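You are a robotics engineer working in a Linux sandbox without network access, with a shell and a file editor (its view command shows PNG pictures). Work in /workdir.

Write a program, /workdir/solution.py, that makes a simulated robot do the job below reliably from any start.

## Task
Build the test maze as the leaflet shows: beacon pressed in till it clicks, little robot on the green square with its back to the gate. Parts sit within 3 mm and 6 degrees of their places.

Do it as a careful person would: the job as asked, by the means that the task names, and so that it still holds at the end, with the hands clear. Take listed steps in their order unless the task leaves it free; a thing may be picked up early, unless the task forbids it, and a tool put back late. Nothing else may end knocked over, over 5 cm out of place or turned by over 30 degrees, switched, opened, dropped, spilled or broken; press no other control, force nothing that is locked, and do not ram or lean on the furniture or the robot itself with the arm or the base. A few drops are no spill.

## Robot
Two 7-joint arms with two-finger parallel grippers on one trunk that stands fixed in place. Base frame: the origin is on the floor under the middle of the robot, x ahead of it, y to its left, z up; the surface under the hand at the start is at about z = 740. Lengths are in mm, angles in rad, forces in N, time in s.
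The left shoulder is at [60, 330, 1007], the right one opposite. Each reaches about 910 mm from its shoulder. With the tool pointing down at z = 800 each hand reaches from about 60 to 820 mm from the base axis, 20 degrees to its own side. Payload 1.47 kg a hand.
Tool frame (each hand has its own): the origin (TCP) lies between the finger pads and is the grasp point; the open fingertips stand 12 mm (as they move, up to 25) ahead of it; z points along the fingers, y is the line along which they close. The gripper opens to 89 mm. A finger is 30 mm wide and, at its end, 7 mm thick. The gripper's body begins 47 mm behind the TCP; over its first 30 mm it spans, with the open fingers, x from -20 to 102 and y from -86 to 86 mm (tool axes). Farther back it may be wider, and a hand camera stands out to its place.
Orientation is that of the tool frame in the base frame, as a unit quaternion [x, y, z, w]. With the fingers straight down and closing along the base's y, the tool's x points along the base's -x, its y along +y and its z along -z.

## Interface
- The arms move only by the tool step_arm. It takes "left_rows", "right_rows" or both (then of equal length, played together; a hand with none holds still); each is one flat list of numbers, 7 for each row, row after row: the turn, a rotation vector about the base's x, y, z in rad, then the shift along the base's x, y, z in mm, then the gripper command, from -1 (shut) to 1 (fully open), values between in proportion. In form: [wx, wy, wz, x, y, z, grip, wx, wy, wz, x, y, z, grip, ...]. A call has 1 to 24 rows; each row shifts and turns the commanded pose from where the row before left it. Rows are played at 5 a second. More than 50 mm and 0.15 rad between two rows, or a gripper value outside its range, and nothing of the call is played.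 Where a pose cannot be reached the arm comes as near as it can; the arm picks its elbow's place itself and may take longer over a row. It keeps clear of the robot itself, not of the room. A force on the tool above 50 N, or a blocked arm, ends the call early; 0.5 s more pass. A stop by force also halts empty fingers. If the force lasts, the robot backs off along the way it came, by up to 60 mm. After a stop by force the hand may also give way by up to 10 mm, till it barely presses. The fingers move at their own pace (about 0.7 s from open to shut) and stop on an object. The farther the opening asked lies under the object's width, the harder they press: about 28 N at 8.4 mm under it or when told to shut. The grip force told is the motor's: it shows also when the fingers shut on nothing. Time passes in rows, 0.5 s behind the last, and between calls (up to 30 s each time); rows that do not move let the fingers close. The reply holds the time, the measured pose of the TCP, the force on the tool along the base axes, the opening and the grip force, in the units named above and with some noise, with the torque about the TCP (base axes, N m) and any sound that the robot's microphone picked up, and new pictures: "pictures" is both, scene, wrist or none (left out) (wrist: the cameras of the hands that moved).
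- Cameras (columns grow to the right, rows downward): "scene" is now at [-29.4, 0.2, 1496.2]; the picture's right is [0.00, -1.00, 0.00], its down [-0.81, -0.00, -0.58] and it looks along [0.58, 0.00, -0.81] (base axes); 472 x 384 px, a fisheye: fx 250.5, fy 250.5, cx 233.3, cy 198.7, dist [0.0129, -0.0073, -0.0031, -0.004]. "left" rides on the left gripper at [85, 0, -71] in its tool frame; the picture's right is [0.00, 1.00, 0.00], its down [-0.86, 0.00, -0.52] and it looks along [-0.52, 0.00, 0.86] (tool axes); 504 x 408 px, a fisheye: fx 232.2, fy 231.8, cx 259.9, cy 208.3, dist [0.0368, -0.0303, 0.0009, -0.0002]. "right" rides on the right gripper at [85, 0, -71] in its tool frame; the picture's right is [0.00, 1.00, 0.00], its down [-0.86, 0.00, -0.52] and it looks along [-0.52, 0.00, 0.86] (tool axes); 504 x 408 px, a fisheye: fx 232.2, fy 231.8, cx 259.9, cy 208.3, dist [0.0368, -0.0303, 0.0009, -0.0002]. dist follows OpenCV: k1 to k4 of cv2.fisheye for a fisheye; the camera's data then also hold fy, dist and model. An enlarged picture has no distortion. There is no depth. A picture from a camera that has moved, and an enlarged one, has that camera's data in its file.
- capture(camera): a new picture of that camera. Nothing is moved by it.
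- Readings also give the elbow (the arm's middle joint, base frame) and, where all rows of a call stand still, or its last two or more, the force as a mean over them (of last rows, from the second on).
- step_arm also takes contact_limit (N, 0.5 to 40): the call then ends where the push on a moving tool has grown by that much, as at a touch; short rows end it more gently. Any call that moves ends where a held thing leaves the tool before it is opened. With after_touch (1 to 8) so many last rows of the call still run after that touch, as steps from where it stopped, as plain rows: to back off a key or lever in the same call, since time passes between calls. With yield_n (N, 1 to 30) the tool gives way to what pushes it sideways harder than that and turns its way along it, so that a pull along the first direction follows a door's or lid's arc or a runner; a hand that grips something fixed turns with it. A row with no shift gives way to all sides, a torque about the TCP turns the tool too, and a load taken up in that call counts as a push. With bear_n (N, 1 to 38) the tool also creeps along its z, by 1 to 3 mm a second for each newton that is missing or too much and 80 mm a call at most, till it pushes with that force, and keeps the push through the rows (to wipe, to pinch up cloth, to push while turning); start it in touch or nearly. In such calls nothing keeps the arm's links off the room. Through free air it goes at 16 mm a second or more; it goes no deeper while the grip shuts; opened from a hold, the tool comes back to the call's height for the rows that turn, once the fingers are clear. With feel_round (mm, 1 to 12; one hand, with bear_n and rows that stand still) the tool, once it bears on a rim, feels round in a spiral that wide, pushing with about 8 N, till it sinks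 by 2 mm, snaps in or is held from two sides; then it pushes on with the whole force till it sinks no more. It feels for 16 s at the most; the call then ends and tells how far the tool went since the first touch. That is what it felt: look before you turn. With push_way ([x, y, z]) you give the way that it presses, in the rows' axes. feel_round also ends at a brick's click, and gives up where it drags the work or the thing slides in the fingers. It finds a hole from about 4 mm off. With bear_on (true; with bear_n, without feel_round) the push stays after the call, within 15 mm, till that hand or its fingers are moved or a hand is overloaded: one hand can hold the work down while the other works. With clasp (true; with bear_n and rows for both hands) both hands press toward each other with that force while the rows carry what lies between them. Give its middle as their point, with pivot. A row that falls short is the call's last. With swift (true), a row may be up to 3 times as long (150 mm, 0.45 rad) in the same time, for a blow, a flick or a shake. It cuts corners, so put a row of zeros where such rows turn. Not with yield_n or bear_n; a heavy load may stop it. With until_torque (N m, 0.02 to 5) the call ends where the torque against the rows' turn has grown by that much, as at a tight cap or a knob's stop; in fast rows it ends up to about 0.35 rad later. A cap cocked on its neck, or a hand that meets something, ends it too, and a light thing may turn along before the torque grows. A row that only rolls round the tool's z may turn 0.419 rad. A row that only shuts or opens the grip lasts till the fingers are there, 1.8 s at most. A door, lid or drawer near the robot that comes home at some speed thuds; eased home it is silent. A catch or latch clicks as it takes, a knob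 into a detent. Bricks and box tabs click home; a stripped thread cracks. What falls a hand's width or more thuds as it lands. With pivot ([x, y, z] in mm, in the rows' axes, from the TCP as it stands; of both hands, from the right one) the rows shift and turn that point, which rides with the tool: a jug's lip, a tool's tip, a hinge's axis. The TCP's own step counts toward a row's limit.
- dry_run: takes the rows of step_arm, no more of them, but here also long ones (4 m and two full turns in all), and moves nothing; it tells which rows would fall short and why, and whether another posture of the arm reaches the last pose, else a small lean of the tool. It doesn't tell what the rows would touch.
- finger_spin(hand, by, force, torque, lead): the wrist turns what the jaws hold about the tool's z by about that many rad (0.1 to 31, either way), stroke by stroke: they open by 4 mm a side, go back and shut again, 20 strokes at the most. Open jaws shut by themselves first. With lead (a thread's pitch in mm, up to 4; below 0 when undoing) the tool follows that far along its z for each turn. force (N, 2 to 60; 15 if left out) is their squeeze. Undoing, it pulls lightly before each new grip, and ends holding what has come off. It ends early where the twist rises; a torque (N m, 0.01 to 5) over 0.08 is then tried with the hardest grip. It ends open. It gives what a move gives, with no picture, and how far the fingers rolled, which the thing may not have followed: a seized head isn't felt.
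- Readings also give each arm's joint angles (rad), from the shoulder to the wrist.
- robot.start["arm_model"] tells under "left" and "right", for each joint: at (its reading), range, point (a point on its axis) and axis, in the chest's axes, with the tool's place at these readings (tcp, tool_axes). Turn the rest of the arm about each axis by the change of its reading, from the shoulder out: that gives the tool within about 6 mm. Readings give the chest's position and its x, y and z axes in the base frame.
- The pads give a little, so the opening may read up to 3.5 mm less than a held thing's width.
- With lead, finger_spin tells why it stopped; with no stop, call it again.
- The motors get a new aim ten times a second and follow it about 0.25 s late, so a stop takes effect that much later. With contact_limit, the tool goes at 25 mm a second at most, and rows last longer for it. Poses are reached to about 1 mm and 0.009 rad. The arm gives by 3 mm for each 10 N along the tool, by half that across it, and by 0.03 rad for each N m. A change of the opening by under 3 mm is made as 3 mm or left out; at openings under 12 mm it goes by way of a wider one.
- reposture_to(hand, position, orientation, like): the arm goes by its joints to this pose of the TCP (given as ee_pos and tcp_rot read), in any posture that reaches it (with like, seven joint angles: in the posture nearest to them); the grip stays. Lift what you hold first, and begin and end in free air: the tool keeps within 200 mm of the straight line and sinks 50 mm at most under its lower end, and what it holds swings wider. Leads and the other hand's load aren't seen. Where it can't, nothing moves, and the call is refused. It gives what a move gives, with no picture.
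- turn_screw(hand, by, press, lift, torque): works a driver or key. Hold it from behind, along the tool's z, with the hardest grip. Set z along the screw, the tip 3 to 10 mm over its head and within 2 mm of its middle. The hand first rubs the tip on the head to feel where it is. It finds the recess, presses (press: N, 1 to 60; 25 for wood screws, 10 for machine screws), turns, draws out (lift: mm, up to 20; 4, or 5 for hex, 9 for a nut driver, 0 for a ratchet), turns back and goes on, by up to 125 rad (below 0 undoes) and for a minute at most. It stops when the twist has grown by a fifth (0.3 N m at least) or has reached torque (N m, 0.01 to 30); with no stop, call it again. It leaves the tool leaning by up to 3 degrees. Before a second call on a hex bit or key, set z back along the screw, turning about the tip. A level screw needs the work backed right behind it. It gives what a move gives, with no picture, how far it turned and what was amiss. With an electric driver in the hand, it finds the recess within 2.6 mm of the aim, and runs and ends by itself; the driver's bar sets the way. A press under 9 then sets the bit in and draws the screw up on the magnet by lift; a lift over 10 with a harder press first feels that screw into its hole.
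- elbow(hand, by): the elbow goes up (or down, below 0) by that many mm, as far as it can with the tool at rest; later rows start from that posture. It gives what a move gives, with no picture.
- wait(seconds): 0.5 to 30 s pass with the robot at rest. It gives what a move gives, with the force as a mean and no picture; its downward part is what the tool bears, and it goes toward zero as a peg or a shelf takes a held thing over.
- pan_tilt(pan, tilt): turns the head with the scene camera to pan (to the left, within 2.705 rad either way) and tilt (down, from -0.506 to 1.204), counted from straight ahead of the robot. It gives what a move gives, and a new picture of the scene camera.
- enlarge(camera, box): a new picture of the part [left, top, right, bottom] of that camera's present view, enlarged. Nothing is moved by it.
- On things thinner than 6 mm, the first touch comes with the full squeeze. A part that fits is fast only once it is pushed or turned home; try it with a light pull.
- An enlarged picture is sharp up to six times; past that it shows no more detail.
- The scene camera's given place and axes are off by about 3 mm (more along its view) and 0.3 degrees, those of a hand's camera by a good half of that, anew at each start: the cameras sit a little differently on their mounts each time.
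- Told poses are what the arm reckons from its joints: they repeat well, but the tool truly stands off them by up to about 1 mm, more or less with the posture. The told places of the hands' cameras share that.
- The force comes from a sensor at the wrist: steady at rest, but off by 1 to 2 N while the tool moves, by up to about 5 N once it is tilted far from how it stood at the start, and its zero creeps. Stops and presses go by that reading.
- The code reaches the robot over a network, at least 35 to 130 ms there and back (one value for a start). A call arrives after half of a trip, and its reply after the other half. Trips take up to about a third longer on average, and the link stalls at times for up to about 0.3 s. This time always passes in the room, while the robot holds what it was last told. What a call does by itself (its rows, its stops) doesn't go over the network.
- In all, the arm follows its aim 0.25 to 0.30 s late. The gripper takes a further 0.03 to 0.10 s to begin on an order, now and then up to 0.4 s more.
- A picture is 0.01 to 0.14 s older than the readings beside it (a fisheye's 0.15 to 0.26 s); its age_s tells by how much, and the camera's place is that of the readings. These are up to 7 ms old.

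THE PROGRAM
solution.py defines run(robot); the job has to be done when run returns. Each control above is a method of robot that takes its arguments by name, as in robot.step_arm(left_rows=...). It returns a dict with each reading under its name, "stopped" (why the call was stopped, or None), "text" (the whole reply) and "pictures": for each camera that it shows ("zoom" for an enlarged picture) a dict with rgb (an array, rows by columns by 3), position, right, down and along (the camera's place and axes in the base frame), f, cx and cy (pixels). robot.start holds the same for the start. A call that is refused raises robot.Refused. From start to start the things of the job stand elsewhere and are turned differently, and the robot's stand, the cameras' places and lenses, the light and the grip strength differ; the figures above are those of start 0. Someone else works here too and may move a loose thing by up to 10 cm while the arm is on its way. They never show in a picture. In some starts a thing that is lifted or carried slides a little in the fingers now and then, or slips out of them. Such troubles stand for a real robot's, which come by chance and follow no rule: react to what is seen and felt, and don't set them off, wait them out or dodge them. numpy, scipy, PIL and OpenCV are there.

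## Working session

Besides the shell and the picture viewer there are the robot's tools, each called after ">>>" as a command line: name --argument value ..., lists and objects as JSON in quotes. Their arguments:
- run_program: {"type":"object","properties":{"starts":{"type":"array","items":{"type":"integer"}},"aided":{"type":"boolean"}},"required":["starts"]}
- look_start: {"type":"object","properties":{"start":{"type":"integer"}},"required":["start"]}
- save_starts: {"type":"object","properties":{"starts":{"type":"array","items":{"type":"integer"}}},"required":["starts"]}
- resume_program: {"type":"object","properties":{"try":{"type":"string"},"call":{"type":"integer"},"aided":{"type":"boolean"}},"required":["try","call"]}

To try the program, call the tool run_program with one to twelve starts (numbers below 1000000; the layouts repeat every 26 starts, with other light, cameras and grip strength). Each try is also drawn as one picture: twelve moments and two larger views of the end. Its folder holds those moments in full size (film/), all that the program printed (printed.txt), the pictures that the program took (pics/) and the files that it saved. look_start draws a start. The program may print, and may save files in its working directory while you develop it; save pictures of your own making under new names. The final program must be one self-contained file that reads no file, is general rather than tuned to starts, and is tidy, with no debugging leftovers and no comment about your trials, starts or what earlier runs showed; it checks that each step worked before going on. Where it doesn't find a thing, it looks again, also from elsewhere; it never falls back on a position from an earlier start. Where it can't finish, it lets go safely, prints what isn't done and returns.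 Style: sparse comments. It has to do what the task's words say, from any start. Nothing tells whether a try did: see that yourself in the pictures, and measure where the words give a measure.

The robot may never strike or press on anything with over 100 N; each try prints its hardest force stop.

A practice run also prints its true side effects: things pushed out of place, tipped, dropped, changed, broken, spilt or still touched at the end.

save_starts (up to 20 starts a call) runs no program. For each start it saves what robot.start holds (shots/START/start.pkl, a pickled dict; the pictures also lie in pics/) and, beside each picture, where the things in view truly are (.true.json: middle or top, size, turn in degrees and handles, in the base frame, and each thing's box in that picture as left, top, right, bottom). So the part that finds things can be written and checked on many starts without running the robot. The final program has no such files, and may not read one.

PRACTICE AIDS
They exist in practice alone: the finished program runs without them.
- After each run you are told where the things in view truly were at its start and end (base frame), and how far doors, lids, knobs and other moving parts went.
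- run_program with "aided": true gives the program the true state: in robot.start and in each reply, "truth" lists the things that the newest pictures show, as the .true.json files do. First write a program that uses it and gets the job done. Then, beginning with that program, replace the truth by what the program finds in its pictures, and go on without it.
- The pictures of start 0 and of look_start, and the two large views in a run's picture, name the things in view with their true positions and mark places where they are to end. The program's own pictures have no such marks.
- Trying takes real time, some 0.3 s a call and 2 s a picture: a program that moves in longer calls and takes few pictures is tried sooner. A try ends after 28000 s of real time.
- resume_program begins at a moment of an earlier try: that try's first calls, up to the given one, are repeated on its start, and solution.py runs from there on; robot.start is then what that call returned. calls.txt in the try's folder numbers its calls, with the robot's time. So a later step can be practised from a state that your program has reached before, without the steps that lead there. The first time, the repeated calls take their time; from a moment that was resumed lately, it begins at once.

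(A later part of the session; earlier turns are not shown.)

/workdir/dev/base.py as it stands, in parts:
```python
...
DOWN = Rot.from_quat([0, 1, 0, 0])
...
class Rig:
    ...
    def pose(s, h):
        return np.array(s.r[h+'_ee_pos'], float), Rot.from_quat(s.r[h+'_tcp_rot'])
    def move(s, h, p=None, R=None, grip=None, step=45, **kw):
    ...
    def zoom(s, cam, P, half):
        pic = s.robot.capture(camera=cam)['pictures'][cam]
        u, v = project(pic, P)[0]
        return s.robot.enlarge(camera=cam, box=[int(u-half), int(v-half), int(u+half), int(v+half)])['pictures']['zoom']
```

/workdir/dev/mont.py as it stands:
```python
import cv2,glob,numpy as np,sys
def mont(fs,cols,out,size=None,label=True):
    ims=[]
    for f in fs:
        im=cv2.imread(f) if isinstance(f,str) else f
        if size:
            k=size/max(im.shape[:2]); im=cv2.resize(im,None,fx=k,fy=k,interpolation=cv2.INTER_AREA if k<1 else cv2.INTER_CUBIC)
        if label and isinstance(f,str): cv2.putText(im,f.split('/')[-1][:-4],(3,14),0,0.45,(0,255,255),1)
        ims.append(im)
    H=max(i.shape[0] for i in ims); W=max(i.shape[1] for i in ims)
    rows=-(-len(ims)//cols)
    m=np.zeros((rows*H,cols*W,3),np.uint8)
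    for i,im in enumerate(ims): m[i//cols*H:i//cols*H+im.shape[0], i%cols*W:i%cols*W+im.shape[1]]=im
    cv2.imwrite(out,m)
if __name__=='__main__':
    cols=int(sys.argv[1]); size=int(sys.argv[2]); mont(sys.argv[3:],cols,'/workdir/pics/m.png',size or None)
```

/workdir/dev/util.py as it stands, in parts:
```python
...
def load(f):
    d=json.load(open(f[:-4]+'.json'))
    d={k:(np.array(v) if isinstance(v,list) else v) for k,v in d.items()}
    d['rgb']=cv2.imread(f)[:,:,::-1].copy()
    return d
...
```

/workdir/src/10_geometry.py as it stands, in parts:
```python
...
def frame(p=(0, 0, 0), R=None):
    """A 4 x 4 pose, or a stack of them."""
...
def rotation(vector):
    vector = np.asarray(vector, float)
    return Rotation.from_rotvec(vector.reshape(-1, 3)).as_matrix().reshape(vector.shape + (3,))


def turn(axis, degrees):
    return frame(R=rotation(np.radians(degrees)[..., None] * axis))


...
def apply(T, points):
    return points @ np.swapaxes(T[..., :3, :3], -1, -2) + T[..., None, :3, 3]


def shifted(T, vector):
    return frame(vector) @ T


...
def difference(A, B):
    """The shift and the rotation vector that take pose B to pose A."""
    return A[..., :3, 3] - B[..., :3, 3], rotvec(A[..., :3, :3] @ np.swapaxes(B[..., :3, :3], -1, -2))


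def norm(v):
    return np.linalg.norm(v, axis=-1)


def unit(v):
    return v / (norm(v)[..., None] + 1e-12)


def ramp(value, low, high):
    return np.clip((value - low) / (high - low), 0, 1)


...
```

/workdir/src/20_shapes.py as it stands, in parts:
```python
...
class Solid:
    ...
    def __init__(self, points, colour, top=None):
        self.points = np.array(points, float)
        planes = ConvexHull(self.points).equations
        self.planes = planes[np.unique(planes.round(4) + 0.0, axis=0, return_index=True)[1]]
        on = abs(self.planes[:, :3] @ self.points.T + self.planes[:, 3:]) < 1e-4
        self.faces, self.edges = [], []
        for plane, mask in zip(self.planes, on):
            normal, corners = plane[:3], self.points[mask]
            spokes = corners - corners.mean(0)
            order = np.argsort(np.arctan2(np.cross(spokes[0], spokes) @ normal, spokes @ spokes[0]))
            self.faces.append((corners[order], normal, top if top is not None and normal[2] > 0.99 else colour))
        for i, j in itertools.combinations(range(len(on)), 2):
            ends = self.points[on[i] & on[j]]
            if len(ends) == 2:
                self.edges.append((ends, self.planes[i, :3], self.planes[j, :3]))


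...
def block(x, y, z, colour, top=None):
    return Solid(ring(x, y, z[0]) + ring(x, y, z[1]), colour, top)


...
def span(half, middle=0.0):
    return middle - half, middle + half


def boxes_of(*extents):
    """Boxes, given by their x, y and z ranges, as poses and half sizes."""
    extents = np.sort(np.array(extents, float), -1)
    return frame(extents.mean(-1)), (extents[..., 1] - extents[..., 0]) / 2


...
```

View /workdir/pics/m.png

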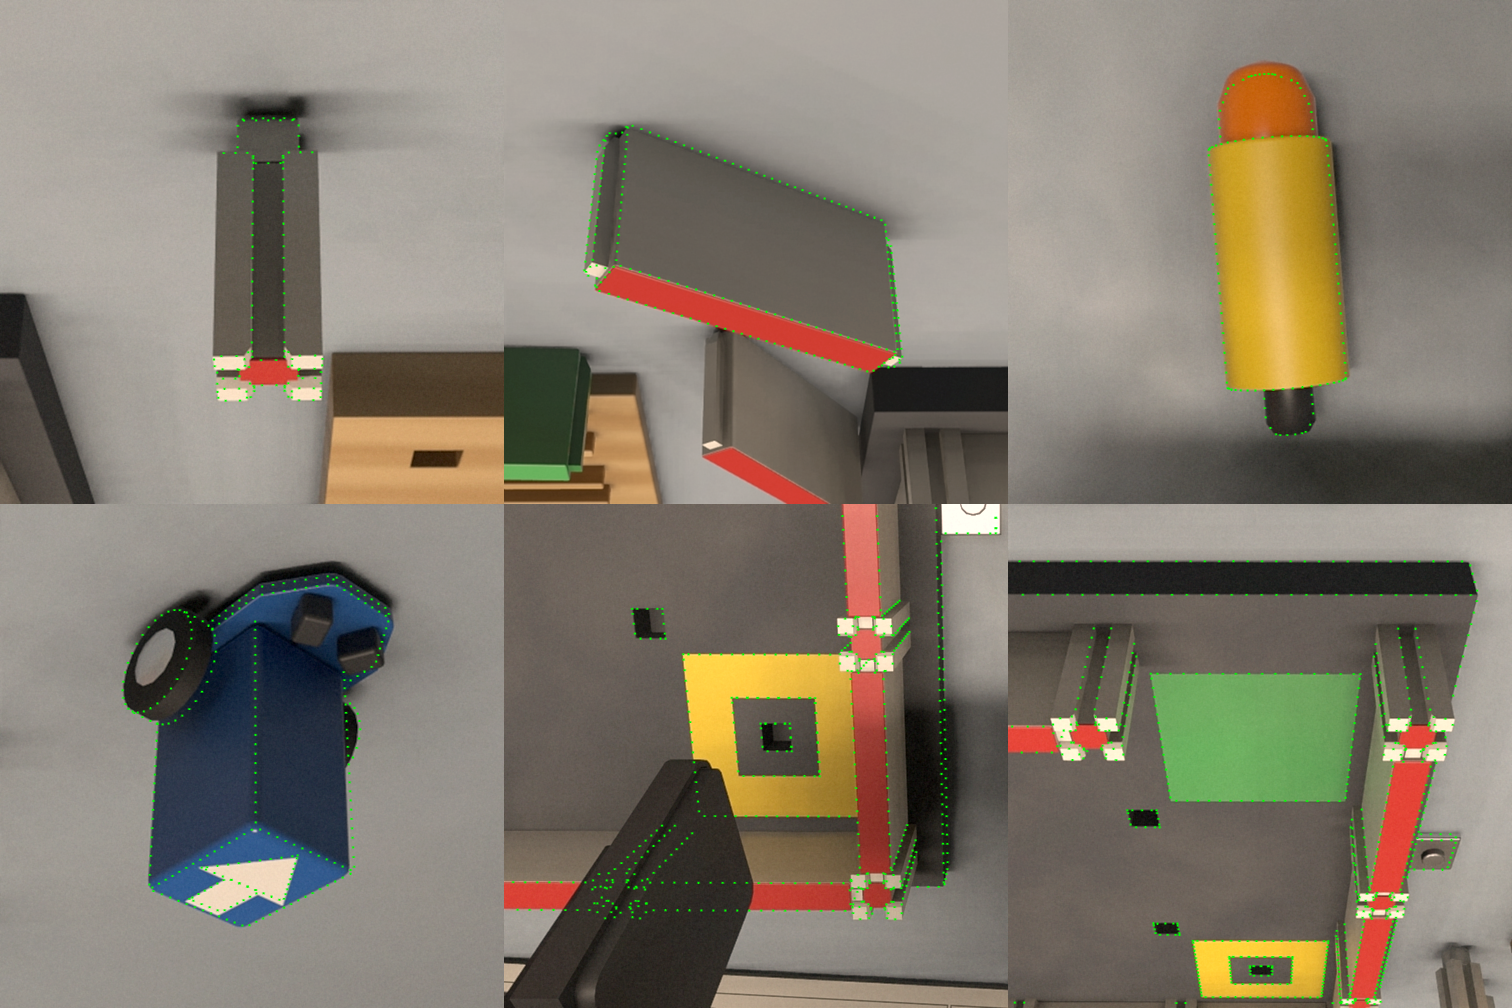

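```bash
cd /workdir; python3 - <<'EOF'
s=open('src/20_shapes.py').read()
s=s.replace("""            if len(ends) == 2:
                self.edges.append((ends, self.planes[i, :3], self.planes[j, :3]))""","""            if len(ends) >= 2:
                along = ends @ np.cross(self.planes[i, :3], self.planes[j, :3])
                self.edges.append((ends[[along.argmin(), along.argmax()]], self.planes[i, :3], self.planes[j, :3]))""")
open('src/20_shapes.py','w').write(s)
EOF
cat dev/base.py > solution.py; cat >> solution.py <<'EOF'
def run(robot):
    import pickle
    g = Rig(robot); log=[]
    def keep(tag): log.append((tag,{k:v for k,v in g.r.items() if k!='pictures'}))
    def look(h, P, dist, tilt, yaw, half):
        R = Rot.from_euler('z', yaw, degrees=True)*Rot.from_euler('y', -(tilt-31.2), degrees=True)*DOWN
        along = R.apply([-0.518,0,0.855])
        p = np.array(P)-dist*along-R.apply([85,0,-71])
        p0,_ = g.pose(h)
        g.move(h, [p[0],p[1],max(p[2],900)], R)
        g.move(h, p, R)
        g.r=robot.wait(seconds=0.5); keep('look')
        return g.zoom(h, P, half)
    for h,s in (('left',1),('right',-1)):
        g.move(h,[400,s*420,900]); g.r=robot.wait(seconds=0.5); keep('fingers')
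        robot.enlarge(camera=h,box=[110,215,410,380])
        robot.enlarge(camera=h,box=[110,230,210,340])
        robot.enlarge(camera=h,box=[310,230,410,340])
        g.move(h,grip=30/89*2-1); g.r=robot.wait(seconds=0.5); keep('fingers30')
        robot.enlarge(camera=h,box=[200,210,320,330])
        g.move(h,grip=1)
    if abs(robot.start['left_ee_pos'][0]-447.2)<0.5:
        for P,half in (([530,497,766],50),([435,416,752],55)):
            for tilt,yaw in ((45,0),(40,-70),(45,-130),(45,-200),(15,-100)):
                look('left',P,210,tilt,yaw,half)
            g.move('left',[500,400,900],Rot.from_euler('z',-100,degrees=True)*DOWN)
        for tilt,yaw in ((40,0),(45,60),(45,120),(45,190),(15,100)):
            look('right',[389,-220,758],210,tilt,yaw,55)
    pickle.dump(log,open('log.pkl','wb'))
EOF
```

```text
(no output)
```

>>> run_program --starts '[0,1,3,7,9]'

```text
start 0: the program ran to its end; ended at 66 s after 95 calls; force stops 0; side effects: none; picture: runs/008_start0/film.png
truly, at the start (base frame, mm): maze post middle [413.0, 236.0, 763.0], turned 91.0 degrees; maze post middle [562.0, 420.0, 763.0], turned -31.0 degrees; maze post middle [638.0, 397.0, 763.0], turned -11.0 degrees; maze post middle [707.0, 224.0, 763.0], turned 160.0 degrees; maze post middle [746.0, 238.0, 763.0], turned -23.0 degrees; maze post middle [439.0, 303.0, 763.0], turned 137.0 degrees; maze wall middle [389.0, -220.0, 758.0], turned 60.0 degrees; maze wall middle [698.0, -238.0, 763.0], turned -59.0 degrees; maze wall middle [874.0, -180.0, 758.0], turned 118.0 degrees; maze wall middle [480.0, -211.0, 758.0], turned 35.0 degrees; maze wall middle [376.0, -325.0, 758.0], turned 87.0 degrees; maze wall middle [786.0, -277.0, 758.0], turned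 -78.0 degrees; green gate middle [464.0, -304.0, 758.0], turned -93.0 degrees; little robot middle [530.0, 497.0, 766.0], turned 47.0 degrees; beacon middle [435.0, 416.0, 752.0], turned -176.0 degrees; post holder middle [600.0, 300.0, 748.0], turned -90.0 degrees
truly, at the end (base frame, mm): maze post middle [413.0, 236.0, 763.0], turned 91.0 degrees; maze post middle [562.0, 420.0, 763.0], turned -31.0 degrees; maze post middle [638.0, 397.0, 763.0], turned -11.0 degrees; maze post middle [707.0, 224.0, 763.0], turned 160.0 degrees; maze post middle [746.0, 238.0, 763.0], turned -23.0 degrees; maze post middle [439.0, 303.0, 763.0], turned 137.0 degrees; maze wall middle [389.0, -220.0, 758.0], turned 60.0 degrees; maze wall middle [698.0, -238.0, 763.0], turned -59.0 degrees; maze wall middle [874.0, -180.0, 758.0], turned 118.0 degrees; maze wall middle [480.0, -211.0, 758.0], turned 35.0 degrees; maze wall middle [376.0, -325.0, 758.0], turned 87.0 degrees; maze wall middle [786.0, -277.0, 758.0], turned -78.0 degrees; green gate middle [464.0, -304.0, 758.0], turned -93.0 degrees; little robot middle [530.0, 497.0, 766.0], turned 47.0 degrees; beacon middle [435.0, 416.0, 752.0], turned -176.0 degrees; post holder middle [600.0, 300.0, 748.0], turned -90.0 degrees

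start 1: the program ran to its end; ended at 15 s after 18 calls; force stops 0; side effects: none; picture: runs/008_start1/film.png
truly, at the start (base frame, mm): maze post middle [748.0, 246.0, 763.0], turned 142.0 degrees; maze post middle [675.0, 217.0, 763.0], turned 169.0 degrees; maze post middle [642.0, 451.0, 763.0], turned 90.0 degrees; maze post middle [447.0, 315.0, 763.0], turned -40.0 degrees; maze post middle [555.0, 427.0, 763.0], turned 101.0 degrees; maze post middle [600.0, 421.0, 763.0], turned 86.0 degrees; maze wall middle [418.0, 63.0, 758.0], turned -100.0 degrees; maze wall middle [367.0, -252.0, 758.0], turned -115.0 degrees; maze wall middle [552.0, -223.0, 758.0], turned 159.0 degrees; maze wall middle [721.0, -432.0, 758.0], turned 73.0 degrees; maze wall middle [895.0, -265.0, 758.0], turned -113.0 degrees; maze wall middle [748.0, -223.0, 762.0], turned 74.0 degrees; green gate middle [534.0, -372.0, 745.0], turned -175.0 degrees; little robot middle [401.0, 368.0, 766.0], turned -82.0 degrees; beacon middle [557.0, 203.0, 752.0], turned 88.0 degrees; wall holder middle [615.0, -300.0, 747.0], turned -90.0 degrees
truly, at the end (base frame, mm): maze post middle [748.0, 246.0, 763.0], turned 142.0 degrees; maze post middle [675.0, 217.0, 763.0], turned 169.0 degrees; maze post middle [642.0, 451.0, 763.0], turned 90.0 degrees; maze post middle [447.0, 315.0, 763.0], turned -40.0 degrees; maze post middle [555.0, 427.0, 763.0], turned 101.0 degrees; maze post middle [600.0, 421.0, 763.0], turned 86.0 degrees; maze wall middle [418.0, 63.0, 758.0], turned -100.0 degrees; maze wall middle [367.0, -252.0, 758.0], turned -115.0 degrees; maze wall middle [552.0, -223.0, 758.0], turned 159.0 degrees; maze wall middle [721.0, -432.0,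 758.0], turned 73.0 degrees; maze wall middle [895.0, -265.0, 758.0], turned -113.0 degrees; maze wall middle [748.0, -223.0, 762.0], turned 74.0 degrees; green gate middle [534.0, -372.0, 745.0], turned -175.0 degrees; little robot middle [401.0, 368.0, 766.0], turned -82.0 degrees; beacon middle [557.0, 203.0, 752.0], turned 88.0 degrees; post holder middle [600.0, 300.0, 748.0], turned -90.0 degrees

start 3: the program ran to its end; ended at 14 s after 18 calls; force stops 0; side effects: none; picture: runs/008_start3/film.png
truly, at the start (base frame, mm): maze post middle [585.0, 247.0, 763.0], turned -76.0 degrees; maze post middle [691.0, 444.0, 763.0], turned -9.0 degrees; maze post middle [545.0, 497.0, 763.0], turned 54.0 degrees; maze post middle [623.0, 264.0, 763.0], turned 31.0 degrees; maze post middle [738.0, 437.0, 763.0], turned -45.0 degrees; maze post middle [469.0, 328.0, 763.0], turned 43.0 degrees; maze wall middle [416.0, -232.0, 758.0], turned -91.0 degrees; maze wall middle [519.0, -380.0, 758.0], turned 51.0 degrees; maze wall middle [637.0, -313.0, 763.0], turned -138.0 degrees; maze wall middle [584.0, -154.0, 758.0], turned 4.0 degrees; maze wall middle [893.0, -223.0, 758.0], turned -63.0 degrees; maze wall middle [817.0, -212.0, 764.0], turned 5.0 degrees; green gate middle [413.0, -53.0, 758.0], turned -124.0 degrees; little robot middle [422.0, 149.0, 766.0], turned 167.0 degrees; beacon middle [500.0, 109.0, 752.0], turned 73.0 degrees; wall holder middle [665.0, -250.0, 747.0], turned -90.0 degrees
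truly, at the end (base frame, mm): maze post middle [585.0, 247.0, 763.0], turned -76.0 degrees; maze post middle [691.0, 444.0, 763.0], turned -9.0 degrees; maze post middle [545.0, 497.0, 763.0], turned 54.0 degrees; maze post middle [623.0, 264.0, 763.0], turned 31.0 degrees; maze post middle [738.0, 437.0, 763.0], turned -45.0 degrees; maze post middle [469.0, 328.0, 763.0], turned 43.0 degrees; maze wall middle [416.0, -232.0, 758.0], turned -91.0 degrees; maze wall middle [519.0, -380.0, 758.0], turned 51.0 degrees; maze wall middle [637.0, -313.0, 763.0], turned -138.0 degrees; maze wall middle [584.0, -154.0, 758.0], turned 4.0 degrees; maze wall middle [893.0, -223.0, 758.0], turned -63.0 degrees; maze wall middle [817.0, -212.0, 764.0], turned 5.0 degrees; green gate middle [413.0, -53.0, 758.0], turned -124.0 degrees; little robot middle [422.0, 149.0, 766.0], turned 167.0 degrees; beacon middle [500.0, 109.0, 752.0], turned 73.0 degrees; post holder middle [650.0, 350.0, 748.0], turned -90.0 degrees

start 7: the program ran to its end; ended at 13 s after 18 calls; force stops 0; side effects: none; picture: runs/008_start7/film.png
truly, at the start (base frame, mm): maze post middle [553.0, 448.0, 763.0], turned 9.0 degrees; maze post middle [702.0, 546.0, 763.0], turned -108.0 degrees; maze post middle [701.0, 268.0, 763.0], turned -66.0 degrees; maze post middle [740.0, 467.0, 763.0], turned -23.0 degrees; maze post middle [640.0, 457.0, 763.0], turned 139.0 degrees; maze post middle [781.0, -52.0, 763.0], turned 88.0 degrees; maze wall middle [470.0, -317.0, 745.0], turned 170.0 degrees; maze wall middle [414.0, 65.0, 758.0], turned 26.0 degrees; maze wall middle [835.0, -159.0, 758.0], turned -95.0 degrees; maze wall middle [396.0, -124.0, 758.0], turned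 -45.0 degrees; maze wall middle [898.0, -238.0, 758.0], turned -114.0 degrees; maze wall middle [568.0, -380.0, 758.0], turned -70.0 degrees; green gate middle [616.0, -175.0, 765.0], turned -83.0 degrees; little robot middle [790.0, 406.0, 766.0], turned 173.0 degrees; beacon middle [377.0, 257.0, 752.0], turned 92.0 degrees; post holder middle [600.0, 350.0, 748.0], turned -90.0 degrees
truly, at the end (base frame, mm): maze post middle [553.0, 448.0, 763.0], turned 9.0 degrees; maze post middle [702.0, 546.0, 763.0], turned -108.0 degrees; maze post middle [701.0, 268.0, 763.0], turned -66.0 degrees; maze post middle [740.0, 467.0, 763.0], turned -23.0 degrees; maze post middle [640.0, 457.0, 763.0], turned 139.0 degrees; maze wall middle [470.0, -317.0, 745.0], turned 170.0 degrees; maze wall middle [414.0, 65.0, 758.0], turned 26.0 degrees; maze wall middle [835.0, -159.0, 758.0], turned -95.0 degrees; maze wall middle [396.0, -124.0, 758.0], turned -45.0 degrees; maze wall middle [898.0, -238.0, 758.0], turned -114.0 degrees; maze wall middle [568.0, -380.0, 758.0], turned -70.0 degrees; green gate middle [616.0, -175.0, 765.0], turned -83.0 degrees; little robot middle [790.0, 406.0, 766.0], turned 173.0 degrees; beacon middle [377.0, 257.0, 752.0], turned 92.0 degrees; post holder middle [600.0, 350.0, 748.0], turned -90.0 degrees; wall holder middle [615.0, -250.0, 747.0], turned -90.0 degrees

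start 9: the program ran to its end; ended at 14 s after 18 calls; force stops 0; side effects: none; picture: runs/008_start9/film.png
truly, at the start (base frame, mm): maze post middle [376.0, 324.0, 763.0], turned 68.0 degrees; maze post middle [396.0, 21.0, 763.0], turned -17.0 degrees; maze post middle [407.0, 170.0, 763.0], turned 24.0 degrees; maze post middle [769.0, 302.0, 763.0], turned -112.0 degrees; maze post middle [471.0, 317.0, 763.0], turned 159.0 degrees; maze post middle [532.0, 347.0, 763.0], turned 18.0 degrees; maze wall middle [336.0, -390.0, 758.0], turned 155.0 degrees; maze wall middle [414.0, -199.0, 758.0], turned -79.0 degrees; maze wall middle [527.0, -429.0, 758.0], turned -137.0 degrees; maze wall middle [770.0, -254.0, 758.0], turned -173.0 degrees; maze wall middle [647.0, -457.0, 758.0], turned -17.0 degrees; maze wall middle [885.0, -303.0, 758.0], turned -112.0 degrees; green gate middle [440.0, -351.0, 758.0], turned 112.0 degrees; little robot middle [389.0, 252.0, 766.0], turned 176.0 degrees; beacon middle [578.0, 151.0, 752.0], turned -102.0 degrees; post holder middle [600.0, 250.0, 748.0], turned -90.0 degrees
truly, at the end (base frame, mm): maze post middle [376.0, 324.0, 763.0], turned 68.0 degrees; maze post middle [396.0, 21.0, 763.0], turned -17.0 degrees; maze post middle [407.0, 170.0, 763.0], turned 24.0 degrees; maze post middle [769.0, 302.0, 763.0], turned -112.0 degrees; maze post middle [471.0, 317.0, 763.0], turned 159.0 degrees; maze post middle [532.0, 347.0, 763.0], turned 18.0 degrees; maze wall middle [336.0, -390.0, 758.0], turned 155.0 degrees; maze wall middle [414.0, -199.0, 758.0], turned -79.0 degrees; maze wall middle [527.0, -429.0, 758.0], turned -137.0 degrees; maze wall middle [770.0, -254.0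, 758.0], turned -173.0 degrees; maze wall middle [647.0, -457.0, 758.0], turned -17.0 degrees; maze wall middle [885.0, -303.0, 758.0], turned -112.0 degrees; green gate middle [440.0, -351.0, 758.0], turned 112.0 degrees; little robot middle [389.0, 252.0, 766.0], turned 176.0 degrees; beacon middle [578.0, 151.0, 752.0], turned -102.0 degrees; wall holder middle [615.0, -350.0, 747.0], turned -90.0 degrees
```

```bash
cd /workdir; f=($(ls runs/008_start0/pics/*zoom.png)); echo ${#f[@]}; python3 dev/mont.py 3 0 ${f[0]} ${f[1]} ${f[3]} ${f[9]} ${f[10]} ${f[11]}; python3 -c "
import cv2,numpy as np
m=cv2.imread('pics/m.png'); cv2.imwrite('pics/m.png',(255*(m/255.)**0.6).astype(np.uint8))"
```

```text
23
```

View /workdir/pics/m.png

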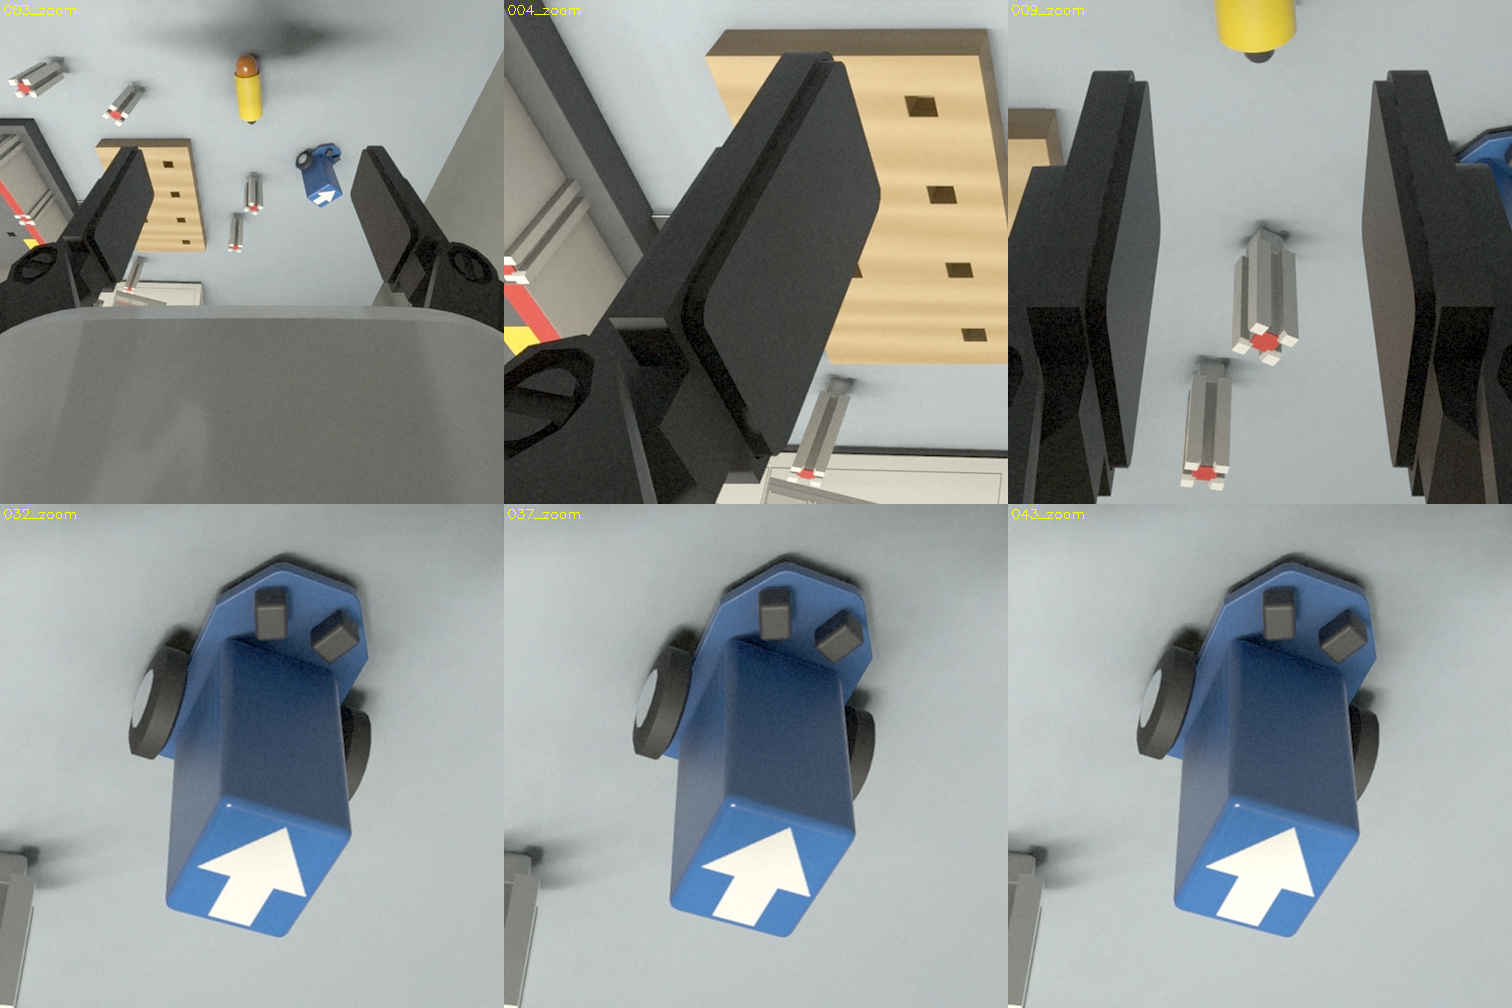

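```bash
cd /workdir; python3 - <<'EOF'
import pickle
log=pickle.load(open('runs/008_start0/log.pkl','rb'))
for tag,r in log[4:]:
    print(tag,r['clock'],r['left_ee_pos'],r['left_joint angles'],'|',r['right_ee_pos'],r['right_joint angles'])
print([ (r['left_width'],r['right_width']) for t,r in log[:4]])
EOF
sed -n 28,45p runs/008_start0/calls.txt | tr '\n' ';'
```

```text
look 17.6 [480.3, 496.9, 866.1] [1.124, -0.578, -1.532, 2.416, -0.813, 0.672, -2.979] | [399.9, -419.9, 899.8] [1.037, -0.857, -1.161, 2.498, -0.831, 1.222, -2.731]
look 21.1 [491.2, 508.8, 875.5] [1.374, -1.731, -1.248, 2.231, -1.531, 1.705, -3.063] | [399.9, -419.9, 899.8] [1.038, -0.857, -1.161, 2.498, -0.831, 1.222, -2.731]
look 24.1 [491.2, 508.8, 875.5] [1.374, -1.731, -1.248, 2.231, -1.531, 1.705, -3.063] | [399.9, -419.9, 899.8] [1.038, -0.857, -1.161, 2.498, -0.831, 1.222, -2.731]
look 27.1 [491.2, 508.8, 875.5] [1.374, -1.731, -1.248, 2.231, -1.531, 1.705, -3.063] | [399.9, -419.9, 899.8] [1.038, -0.857, -1.161, 2.498, -0.831, 1.222, -2.731]
look 30.0 [491.2, 508.8, 875.5] [1.374, -1.731, -1.248, 2.231, -1.531, 1.705, -3.063] | [399.9, -419.9, 899.8] [1.038, -0.857, -1.161, 2.498, -0.831, 1.222, -2.731]
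look 35.0 [386.0, 415.6, 852.1] [1.061, -1.656, -1.29, 2.74, -1.487, 1.567, -2.485] | [399.9, -419.9, 899.8] [1.038, -0.857, -1.161, 2.498, -0.831, 1.222, -2.731]
look 38.9 [402.3, 431.8, 874.5] [1.295, -2.012, -1.14, 2.567, -1.504, 1.974, -3.056] | [399.9, -419.9, 899.8] [1.037, -0.857, -1.161, 2.498, -0.831, 1.222, -2.731]
look 41.9 [403.4, 429.6, 874.6] [1.316, -2.014, -1.133, 2.557, -1.501, 1.986, -3.054] | [399.9, -419.9, 899.8] [1.037, -0.857, -1.161, 2.498, -0.831, 1.222, -2.731]
look 44.9 [404.3, 427.7, 875.6] [1.325, -2.009, -1.131, 2.553, -1.497, 1.984, -3.056] | [399.9, -419.9, 899.8] [1.037, -0.857, -1.161, 2.498, -0.831, 1.222, -2.731]
look 47.8 [404.5, 425.4, 876.6] [1.354, -2.012, -1.117, 2.548, -1.503, 2.014, -3.056] | [399.9, -419.9, 899.8] [1.037, -0.857, -1.161, 2.498, -0.831, 1.222, -2.731]
look 52.8 [405.5, 424.7, 877.5] [1.36, -2.009, -1.115, 2.545, -1.499, 2.012, -3.061] | [349.2, -220.5, 862.0] [1.197, -0.705, -0.869, 2.819, -0.819, 0.853, -2.145]
look 57.1 [405.5, 424.7, 877.5] [1.36, -2.009, -1.115, 2.545, -1.499, 2.012, -3.061] | [364.1, -260.2, 859.4] [1.581, -2.012, -1.222, 2.731, -1.456, 1.89, -3.058]
look 60.1 [405.5, 424.6, 877.5] [1.36, -2.009, -1.115, 2.545, -1.499, 2.012, -3.061] | [364.2, -259.2, 859.5] [1.585, -2.012, -1.222, 2.731, -1.456, 1.888, -3.054]
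look 63.0 [405.5, 424.6, 877.5] [1.36, -2.009, -1.115, 2.545, -1.499, 2.012, -3.061] | [364.3, -257.2, 860.4] [1.6, -2.021, -1.215, 2.726, -1.456, 1.901, -3.063]
look 66.2 [405.6, 424.5, 877.5] [1.36, -2.009, -1.115, 2.545, -1.499, 2.012, -3.061] | [367.8, -244.8, 868.6] [1.843, -2.021, -1.121, 2.639, -1.449, 2.072, -3.063]
[(88.8, 88.8), (29.6, 88.8), (88.8, 88.8), (88.8, 30.4)]
28 21.4 s enlarge;29 22.2 s step_arm;30 23.0 s step_arm;31 24.1 s wait;32 24.2 s capture;33 24.3 s enlarge;34 25.1 s step_arm;35 26.0 s step_arm;36 27.1 s wait;37 27.1 s capture;38 27.2 s enlarge;39 28.1 s step_arm;40 28.9 s step_arm;41 30.0 s wait;42 30.1 s capture;43 30.4 s enlarge;44 31.2 s step_arm;45 32.8 s step_arm;
```

```bash
cd /workdir; cat > src/40_arm.py <<'EOF'
# ---------------------------------------------------------------- the arm and the hand

UPPER, FORE, WRIST = np.array([52.5, 0, 293]), np.array([-77.5, 0, 342.5]), np.array([-76, 0, 246.8])
FULL_OPEN = 89.0


def spin(axis, angles):
    c, s = np.cos(angles), np.sin(angles)
    R = np.zeros(np.shape(angles) + (3, 3))
    i, j = (axis + 1) % 3, (axis + 2) % 3
    R[..., axis, axis], R[..., i, i], R[..., j, j], R[..., j, i], R[..., i, j] = 1, c, c, s, -s
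    return R


def wrapped(angles):
    return (angles + np.pi) % (2 * np.pi) - np.pi


class Arm:
    """Kinematics of one arm. The left arm's roll joints count the other way round."""

    def __init__(self, hand, start):
        model = start['arm_model'][hand]
        self.side = 1 if hand == 'left' else -1
        self.signs = np.array([-self.side, 1] * 3 + [-self.side])
        self.shoulder = np.array(model['point'][0]) + start['chest position']
        self.low, self.high = np.array(model['range']).T

    def chain(self, joints):
        """The tool's pose, and each joint's axis and a point on it."""
        q = joints * self.signs
        R, p = np.eye(3), np.broadcast_to(self.shoulder, q.shape[:-1] + (3,))
        axes, points = [], []
        for i, link in enumerate((None, None, UPPER, None, FORE, WRIST, None)):
            axis = 1 if i % 2 else 2
            R = R @ spin(axis, q[..., i])
            axes.append(R[..., axis] * self.signs[i])
            points.append(p)
            if link is not None:
                p = p + R @ link
        return frame(p, R @ spin(2, np.pi)), np.stack(axes, -2), np.stack(points, -2)

    def tool(self, joints):
        return self.chain(joints)[0]

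    def margin(self, joints):
        """How far a posture is from the joints' limits, from stretched and from folded."""
        limits = np.minimum(joints - self.low, self.high - joints).min(-1)
        return np.minimum(limits, np.minimum(joints[..., 3] - 0.42, 2.95 - joints[..., 3]))

    def postures(self, tools):
        """The best posture for each tool pose and its cost, which is infinite out of reach."""
        q7 = np.linspace(-2.85, 2.85, 77)
        R6 = tools[:, None, :3, :3] @ spin(2, -np.pi - q7)
        reach = tools[:, None, :3, 3] - R6 @ WRIST - self.shoulder
        length, pivot = norm(reach), R6[..., 1]
        cosine = (length ** 2 - UPPER @ UPPER - FORE @ FORE) / (2 * norm(UPPER) * norm(FORE))
        q4 = np.arccos(np.clip(cosine, -1, 1)) + np.arctan2(UPPER[0], UPPER[2]) - np.arctan2(FORE[0], FORE[2])
        local = spin(1, -q4) @ UPPER + FORE
        flat = reach - (reach * pivot).sum(-1, keepdims=True) * pivot
        share = local[..., 2] / norm(flat)
        possible = (abs(cosine) < 1) & (abs(share) < 1)
        rest = np.sqrt(np.maximum(1 - share ** 2, 0))
        options, costs = [], []
        for swing in (-1, 1):
            forearm = unit(flat) * share[..., None] + swing * rest[..., None] * np.cross(pivot, unit(flat))
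            across = unit((reach - local[..., 2:] * forearm) * np.sign(local[..., :1]))
            R4 = np.stack([across, np.cross(forearm, across), forearm], -1)
            R3, wrist = R4 @ spin(1, -q4), np.swapaxes(R4, -1, -2) @ R6
            q5 = np.arctan2(-wrist[..., 0, 1], wrist[..., 1, 1])
            q6 = np.arctan2(-wrist[..., 2, 0], wrist[..., 2, 2])
            elbow = R3 @ UPPER
            for flip in (-1, 1):
                q = np.stack([np.arctan2(flip * R3[..., 1, 2], flip * R3[..., 0, 2]),
                              flip * np.arccos(np.clip(R3[..., 2, 2], -1, 1)),
                              np.arctan2(flip * R3[..., 2, 1], -flip * R3[..., 2, 0]),
                              q4, q5, q6, np.broadcast_to(q7, q4.shape)], -1) * self.signs
                margin = self.margin(q)
                cost = (0.12 * q[..., 0] ** 2 + 0.25 * q[..., 2] ** 2 + 0.12 * q[..., 4] ** 2 + 0.03 * q[..., 6] ** 2
                        + 3 * ramp(margin, 0.55, 0.15) ** 2 + 0.8 * ramp(q6, 0.35, -0.3)
                        + 2 * ramp(elbow[..., 2], 150, -100))
                options.append(q)
                costs.append(np.where(possible & (margin > 0.15) & (elbow[..., 2] > -50), cost, np.inf))
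        options, costs = np.concatenate(options, 1), np.concatenate(costs, 1)
        best, rows = costs.argmin(1), np.arange(len(tools))
        return options[rows, best], costs[rows, best]

    def follow(self, joints, tools, steps=8):
        """Where the joints go when the tool moves straight to other poses; and whether it gets there."""
        start = self.tool(joints)
        shift, spin_by = difference(tools, start)
        fine = np.ones(len(joints), bool)
        for share in np.r_[np.arange(1, steps + 1) / steps, 1, 1]:
            aim = frame(start[:, :3, 3] + share * shift, rotation(share * spin_by) @ start[:, :3, :3])
            tool, axes, points = self.chain(joints)
            J = np.concatenate([np.cross(axes, tool[:, None, :3, 3] - points) / 300, axes], -1)
            offset, twist = difference(aim, tool)
            error = np.concatenate([offset / 300, twist], -1)[..., None]
            change = (J @ np.linalg.solve(np.swapaxes(J, 1, 2) @ J + 1e-4 * np.eye(6), error))[..., 0]
            joints = joints + np.clip(change, -0.3, 0.3)
            fine &= self.margin(joints) > 0.1
        return joints, fine & (norm(difference(tools, self.tool(joints))[0]) < 0.5)

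    def spheres(self, joints):
        """Centres and radii of spheres that cover the arm from the elbow to the flange."""
        tool, _, points = self.chain(joints)
        elbow, wrist = points[..., 3, :], points[..., 4, :]
        flange = [tool[..., :3, 3] - back * tool[..., :3, 2] for back in (185, 225, 260)]
        centres = [elbow + share * (wrist - elbow) for share in (0, 0.25, 0.5, 0.75, 1)] + flange
        centres.append((wrist + flange[-1]) / 2)
        return np.stack(centres, -2), np.array([75, 90, 80, 75, 70, 48, 50, 52, 60])


def fingertip(width):
    """How far the fingertips stand ahead of the grasp point."""
    return np.sqrt(55 ** 2 - (width / 2 - 9) ** 2) - 30.04


PAD_LENGTH, PAD_HALF = 38.0, 15.5
HAND_BODY = [(span(23), span(52), (-85, -46)), (span(32), span(52), (-125, -85)), (span(38), span(48), (-170, -125)),
             ((-58, -33), span(18), (-126, -84)), ((72, 103), span(23), (-102, -60)), ((30, 80), span(16), (-130, -84))]


def hand_boxes(width):
    """Boxes that cover the hand at an opening; the first two are the pads."""
    y, tip = width / 2, fingertip(width)
    finger = [(span(PAD_HALF), (y, y + 7), (tip - PAD_LENGTH, tip)),
              (span(9), (y + 7, y + 13.5), (tip - 42, tip - 7.5)),
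              (span(15.5), (y + 2, y + 20), (tip - 58, tip - 38)),
              (span(7.5), (y + 12, y + 33), (tip - 75, tip - 50)),
              (span(7.5), (y + 25, max(y + 42, 62)), (tip - 100, tip - 64))]
    return boxes_of(*[(x, np.multiply(ys, s), z) for x, ys, z in finger for s in (-1, 1)], *HAND_BODY)


class Hand:
    """The hand as something that hides things."""
    kind = 'hand'

    def __init__(self, pose, width):
        self.pose, self.shape = pose, self
        self.boxes, self.halves = hand_boxes(width)
        self.middle = pose[:3, 3]

    @property
    def solids(self):
        extents = self.boxes[:, :3, 3, None] + self.halves[..., None] * (-1, 1)
        return [block(*extent, PLAIN) for extent in extents[:-3]]


EOF
cat > dev/t1.py <<'EOF'
def run(robot):
    import pickle
    r=robot.start; log=[]
    rng=np.random.default_rng(1)
    arms={h:Arm(h,r) for h in HANDS}
    def tool(h): return frame(r[h+'_ee_pos'],Rotation.from_quat(r[h+'_tcp_rot']).as_matrix())
    def go(h,T,q):
        nonlocal r
        t=r['clock']; q0=np.array(r[h+'_joint angles'])
        try:
            r=robot.reposture_to(hand=h,position=T[:3,3].tolist(),orientation=Rotation.from_matrix(T[:3,:3]).as_quat().tolist(),like=q.tolist())
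        except robot.Refused as e:
            path=arms[h].tool(np.linspace(q0,q,20))[:,:3,3]
            print('refused',str(e)[:150],path.min(0).round(),path.max(0).round()); return False
        d=difference(tool(h),T)
        print('t %.1f dq %.2f'%(r['clock']-t,abs(q-q0).max()),'err',d[0].round(1),np.degrees(norm(d[1])).round(2),'q',q.round(2),'off',abs(np.array(r[h+'_joint angles'])-q).max().round(2))
        return True
    def step(h,d,n,**kw):
        nonlocal r
        r=robot.step_arm(**{h+'_rows':([0,0,0]+list(np.array(d)/n)+[1])*n},**kw)
    T=frame((250,-480,1100))@turn(Z,-150)@turn(Y,180); go('right',T,arms['right'].postures(T[None])[0][0])
    h='left'; k=0
    while k<12:
        T=frame((rng.uniform(350,760),rng.uniform(-100,480),980))@turn(Z,rng.uniform(0,360))@turn(Y,180+rng.choice([0,0,25,-30,-55]))
        q,c=arms[h].postures(T[None])
        if c[0]>3: continue
        q2,ok=arms[h].follow(q,shifted(T,(0,0,-80))[None])
        if not ok[0]: continue
        k+=1
        if go(h,T,q[0]):
            T0=tool(h); step(h,(0,0,-80),4)
            print('    down',(tool(h)[:3,3]-T0[:3,3]).round(1),(np.array(r[h+'_joint angles'])-q2[0]).round(2))
            if k%3==0:
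                for d in ((0.5,0,0),(0,0.5,0),(0,0,0),(0,0,0),(-1,-1,0),(0.3,0.3,-2),(0,0,0)):
                    T1=tool(h); step(h,d,1); print('       ',d,(tool(h)[:3,3]-T1[:3,3]).round(1),r[h+'_wrist_force'])
            step(h,(0,0,80),4)
EOF
cat src/*.py dev/t1.py > solution.py; python3 - <<'EOF'
exec(open('/workdir/dev/lib.py').read())
st=pickle.load(open('shots/0/start.pkl','rb'))
for h in HANDS:
    a=Arm(h,st); T=a.tool(np.array(st[h+'_joint angles'])); print(T[:3,3],st[h+'_ee_pos'])
    Ts=np.array([frame((RNG.uniform(350,800),a.side*RNG.uniform(-100,500),800))@turn(Z,RNG.uniform(0,360))@turn(Y,180+RNG.choice([0,25,-30,-55])) for _ in range(300)])
    t=time.time(); q,c=a.postures(Ts); print(time.time()-t,np.isfinite(c).mean(),np.percentile(c[np.isfinite(c)],[10,50,90]))
    ok=np.isfinite(c); d=difference(a.tool(q[ok]),Ts[ok]); print(norm(d[0]).max(),norm(d[1]).max())
    t=time.time(); q2,f=a.follow(q[ok],shifted(Ts[ok],(0,0,80))); print(time.time()-t,f.mean())
EOF
```

```text
[447.45 121.16 998.05] [447.2, 120.6, 997.9]
0.049237728118896484 0.8233333333333334 [0.04 0.24 1.41]
153.54771493053642 2.4284689814075466e-13
0.009436368942260742 0.979757085020243
[ 395.63 -178.91 1052.92] [415.5, -203.0, 1046.4]
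0.03668093681335449 0.81 [0.05 0.27 1.74]
153.8196742206975 2.5046036834886586e-13
0.0091094970703125 0.9588477366255144
```

>>> run_program --starts '[0]'

```text
start 0: the program ran to its end; ended at 111 s after 65 calls; force stops 0; side effects: none; picture: runs/009_start0/film.png
truly, at the start (base frame, mm): maze post middle [413.0, 236.0, 763.0], turned 91.0 degrees; maze post middle [562.0, 420.0, 763.0], turned -31.0 degrees; maze post middle [638.0, 397.0, 763.0], turned -11.0 degrees; maze post middle [707.0, 224.0, 763.0], turned 160.0 degrees; maze post middle [746.0, 238.0, 763.0], turned -23.0 degrees; maze post middle [439.0, 303.0, 763.0], turned 137.0 degrees; maze wall middle [389.0, -220.0, 758.0], turned 60.0 degrees; maze wall middle [698.0, -238.0, 763.0], turned -59.0 degrees; maze wall middle [874.0, -180.0, 758.0], turned 118.0 degrees; maze wall middle [480.0, -211.0, 758.0], turned 35.0 degrees; maze wall middle [376.0, -325.0, 758.0], turned 87.0 degrees; maze wall middle [786.0, -277.0, 758.0], turned -78.0 degrees; green gate middle [464.0, -304.0, 758.0], turned -93.0 degrees; little robot middle [530.0, 497.0, 766.0], turned 47.0 degrees; beacon middle [435.0, 416.0, 752.0], turned -176.0 degrees; post holder middle [600.0, 300.0, 748.0], turned -90.0 degrees
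truly, at the end (base frame, mm): maze post middle [413.0, 236.0, 763.0], turned 91.0 degrees; maze post middle [562.0, 420.0, 763.0], turned -31.0 degrees; maze post middle [638.0, 397.0, 763.0], turned -11.0 degrees; maze post middle [707.0, 224.0, 763.0], turned 160.0 degrees; maze post middle [746.0, 238.0, 763.0], turned -23.0 degrees; maze post middle [439.0, 303.0, 763.0], turned 137.0 degrees; maze wall middle [389.0, -220.0, 758.0], turned 60.0 degrees; maze wall middle [698.0, -238.0, 763.0], turned -59.0 degrees; maze wall middle [874.0, -180.0, 758.0], turned 118.0 degrees; maze wall middle [480.0, -211.0, 758.0], turned 35.0 degrees; maze wall middle [376.0, -325.0, 758.0], turned 87.0 degrees; maze wall middle [786.0, -277.0, 758.0], turned -78.0 degrees; green gate middle [464.0, -304.0, 758.0], turned -93.0 degrees; little robot middle [530.0, 497.0, 766.0], turned 47.0 degrees; beacon middle [435.0, 416.0, 752.0], turned -176.0 degrees; post holder middle [600.0, 300.0, 748.0], turned -90.0 degrees
.3] [-0.03  0.01 -0.05  0.01  0.04  0.03 -0.11]
t 5.0 dq 3.75 err [ 0.1 -0.3  0.3] 0.17 q [-0.06 -0.09  0.43  2.1   0.04  1.13 -1.95] off 0.01
    down [  0.1   0.4 -80.5] [ 0.02  0.   -0.02 -0.   -0.    0.    0.  ]
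t 5.8 dq 4.42 err [ 0.4 -0.  -0.4] 0.15 q [ 0.54  0.23  0.29  1.72 -0.35  1.54  2.48] off 0.0
    down [ -0.4  -0.2 -79.7] [ 0.04 -0.    0.02  0.01  0.01  0.01  0.05]
        (0.5, 0, 0) [ 0.8 -0.1  0. ] [-0.2, 0.2, 1.0]
        (0, 0.5, 0) [ 0.1  1.2 -0.1] [-0.2, -0.1, 1.1]
        (0, 0, 0) [ 0.  -0.1  0. ] [-0.1, -0.1, 1.0]
        (0, 0, 0) [0. 0. 0.] [-0.1, 0.0, 1.1]
        (-1, -1, 0) [-1.3 -1.2  0.1] [-0.5, 0.0, 1.0]
        (0.3, 0.3, -2) [ 0.   0.1 -2.2] [-0.5, -0.1, 1.2]
        (0, 0, 0) [0.1 0.  0.3] [-0.5, 0.0, 1.2]
t 6.1 dq 4.72 err [ 0.5 -0.2  0.3] 0.09 q [ 1.1  -0.55 -0.68  2.57 -0.85  0.65 -2.25] off 0.02
    down [ -1.1   0.3 -80.7] [-0.01  0.01  0.2   0.03 -0.07  0.05  0.26]
t 3.1 dq 2.05 err [ 0.4 -0.3  0.1] 0.26 q [-0.24 -0.31 -0.1   2.32 -0.04  1.13 -0.22] off 0.01
    down [ -0.3   0.4 -79.7] [ 0.01 -0.   -0.    0.   -0.01 -0.    0.01]
t 2.0 dq 0.90 err [ 0.1 -0.4 -0.2] 0.13 q [-0.05  0.25  0.01  1.69 -0.    1.2   0.68] off 0.05
    down [  0.1   0.2 -79.2] [-0.04 -0.    0.04  0.   -0.02 -0.    0.01]
        (0.5, 0, 0) [-0.2  0.3 -0.5] [-0.6, 0.4, -0.1]
        (0, 0.5, 0) [ 1.1  0.  -0.2] [-0.3, 0.5, 0.0]
        (0, 0, 0) [-0.1  0.   0.1] [-0.3, 0.7, 0.1]
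        (0, 0, 0) [0.1 0.  0. ] [-0.3, 0.5, 0.2]
        (-1, -1, 0) [-1.3  0.   0.1] [-0.6, 0.7, 0.2]
        (0.3, 0.3, -2) [-0.1 -0.2 -2.3] [-0.4, 0.7, -0.2]
        (0, 0, 0) [0.1 0.  0.4] [-0.3, 0.7, 0.1]
t 3.0 dq 1.87 err [-0.6 -0.4  0.1] 0.31 q [-0.09 -0.23  0.41  2.22 -0.16  1.5   2.55] off 0.04
    down [  0.1   0.3 -80.3] [ 0.06  0.01 -0.02  0.    0.01  0.01  0.04]
t 6.3 dq 4.96 err [ 0.6 -0.3 -0.3] 0.14 q [-0.25  0.34  0.11  1.56  0.27  1.56 -2.4 ] off 0.02
    down [ -0.2  -0.5 -79.8] [-0.04  0.    0.01  0.01 -0.01  0.   -0.03]
t 4.8 dq 3.59 err [-0.1 -0.2  0.1] 0.15 q [-0.41  0.53  0.21  1.53  0.92  1.25  1.2 ] off 0.01
    down [  0.5   0.  -80.1] [-0.07  0.01 -0.05  0.07  0.02  0.05 -0.13]
        (0.5, 0, 0) [0.5 0.4 0. ] [0.1, 0.2, -2.1]
        (0, 0.5, 0) [-0.1 -0.1 -0.2] [0.2, 0.2, -2.1]
        (0, 0, 0) [0.1 0.1 0. ] [0.1, 0.2, -2.1]
        (0, 0, 0) [ 0.  -0.1  0. ] [0.2, 0.4, -2.4]
        (-1, -1, 0) [-1.1  0.1 -0.1] [0.2, 0.1, -2.3]
        (0.3, 0.3, -2) [ 0.  -0.1 -2. ] [0.3, 0.6, -2.0]
        (0, 0, 0) [-0.1  0.   0.1] [0.5, 0.7, -2.1]
```

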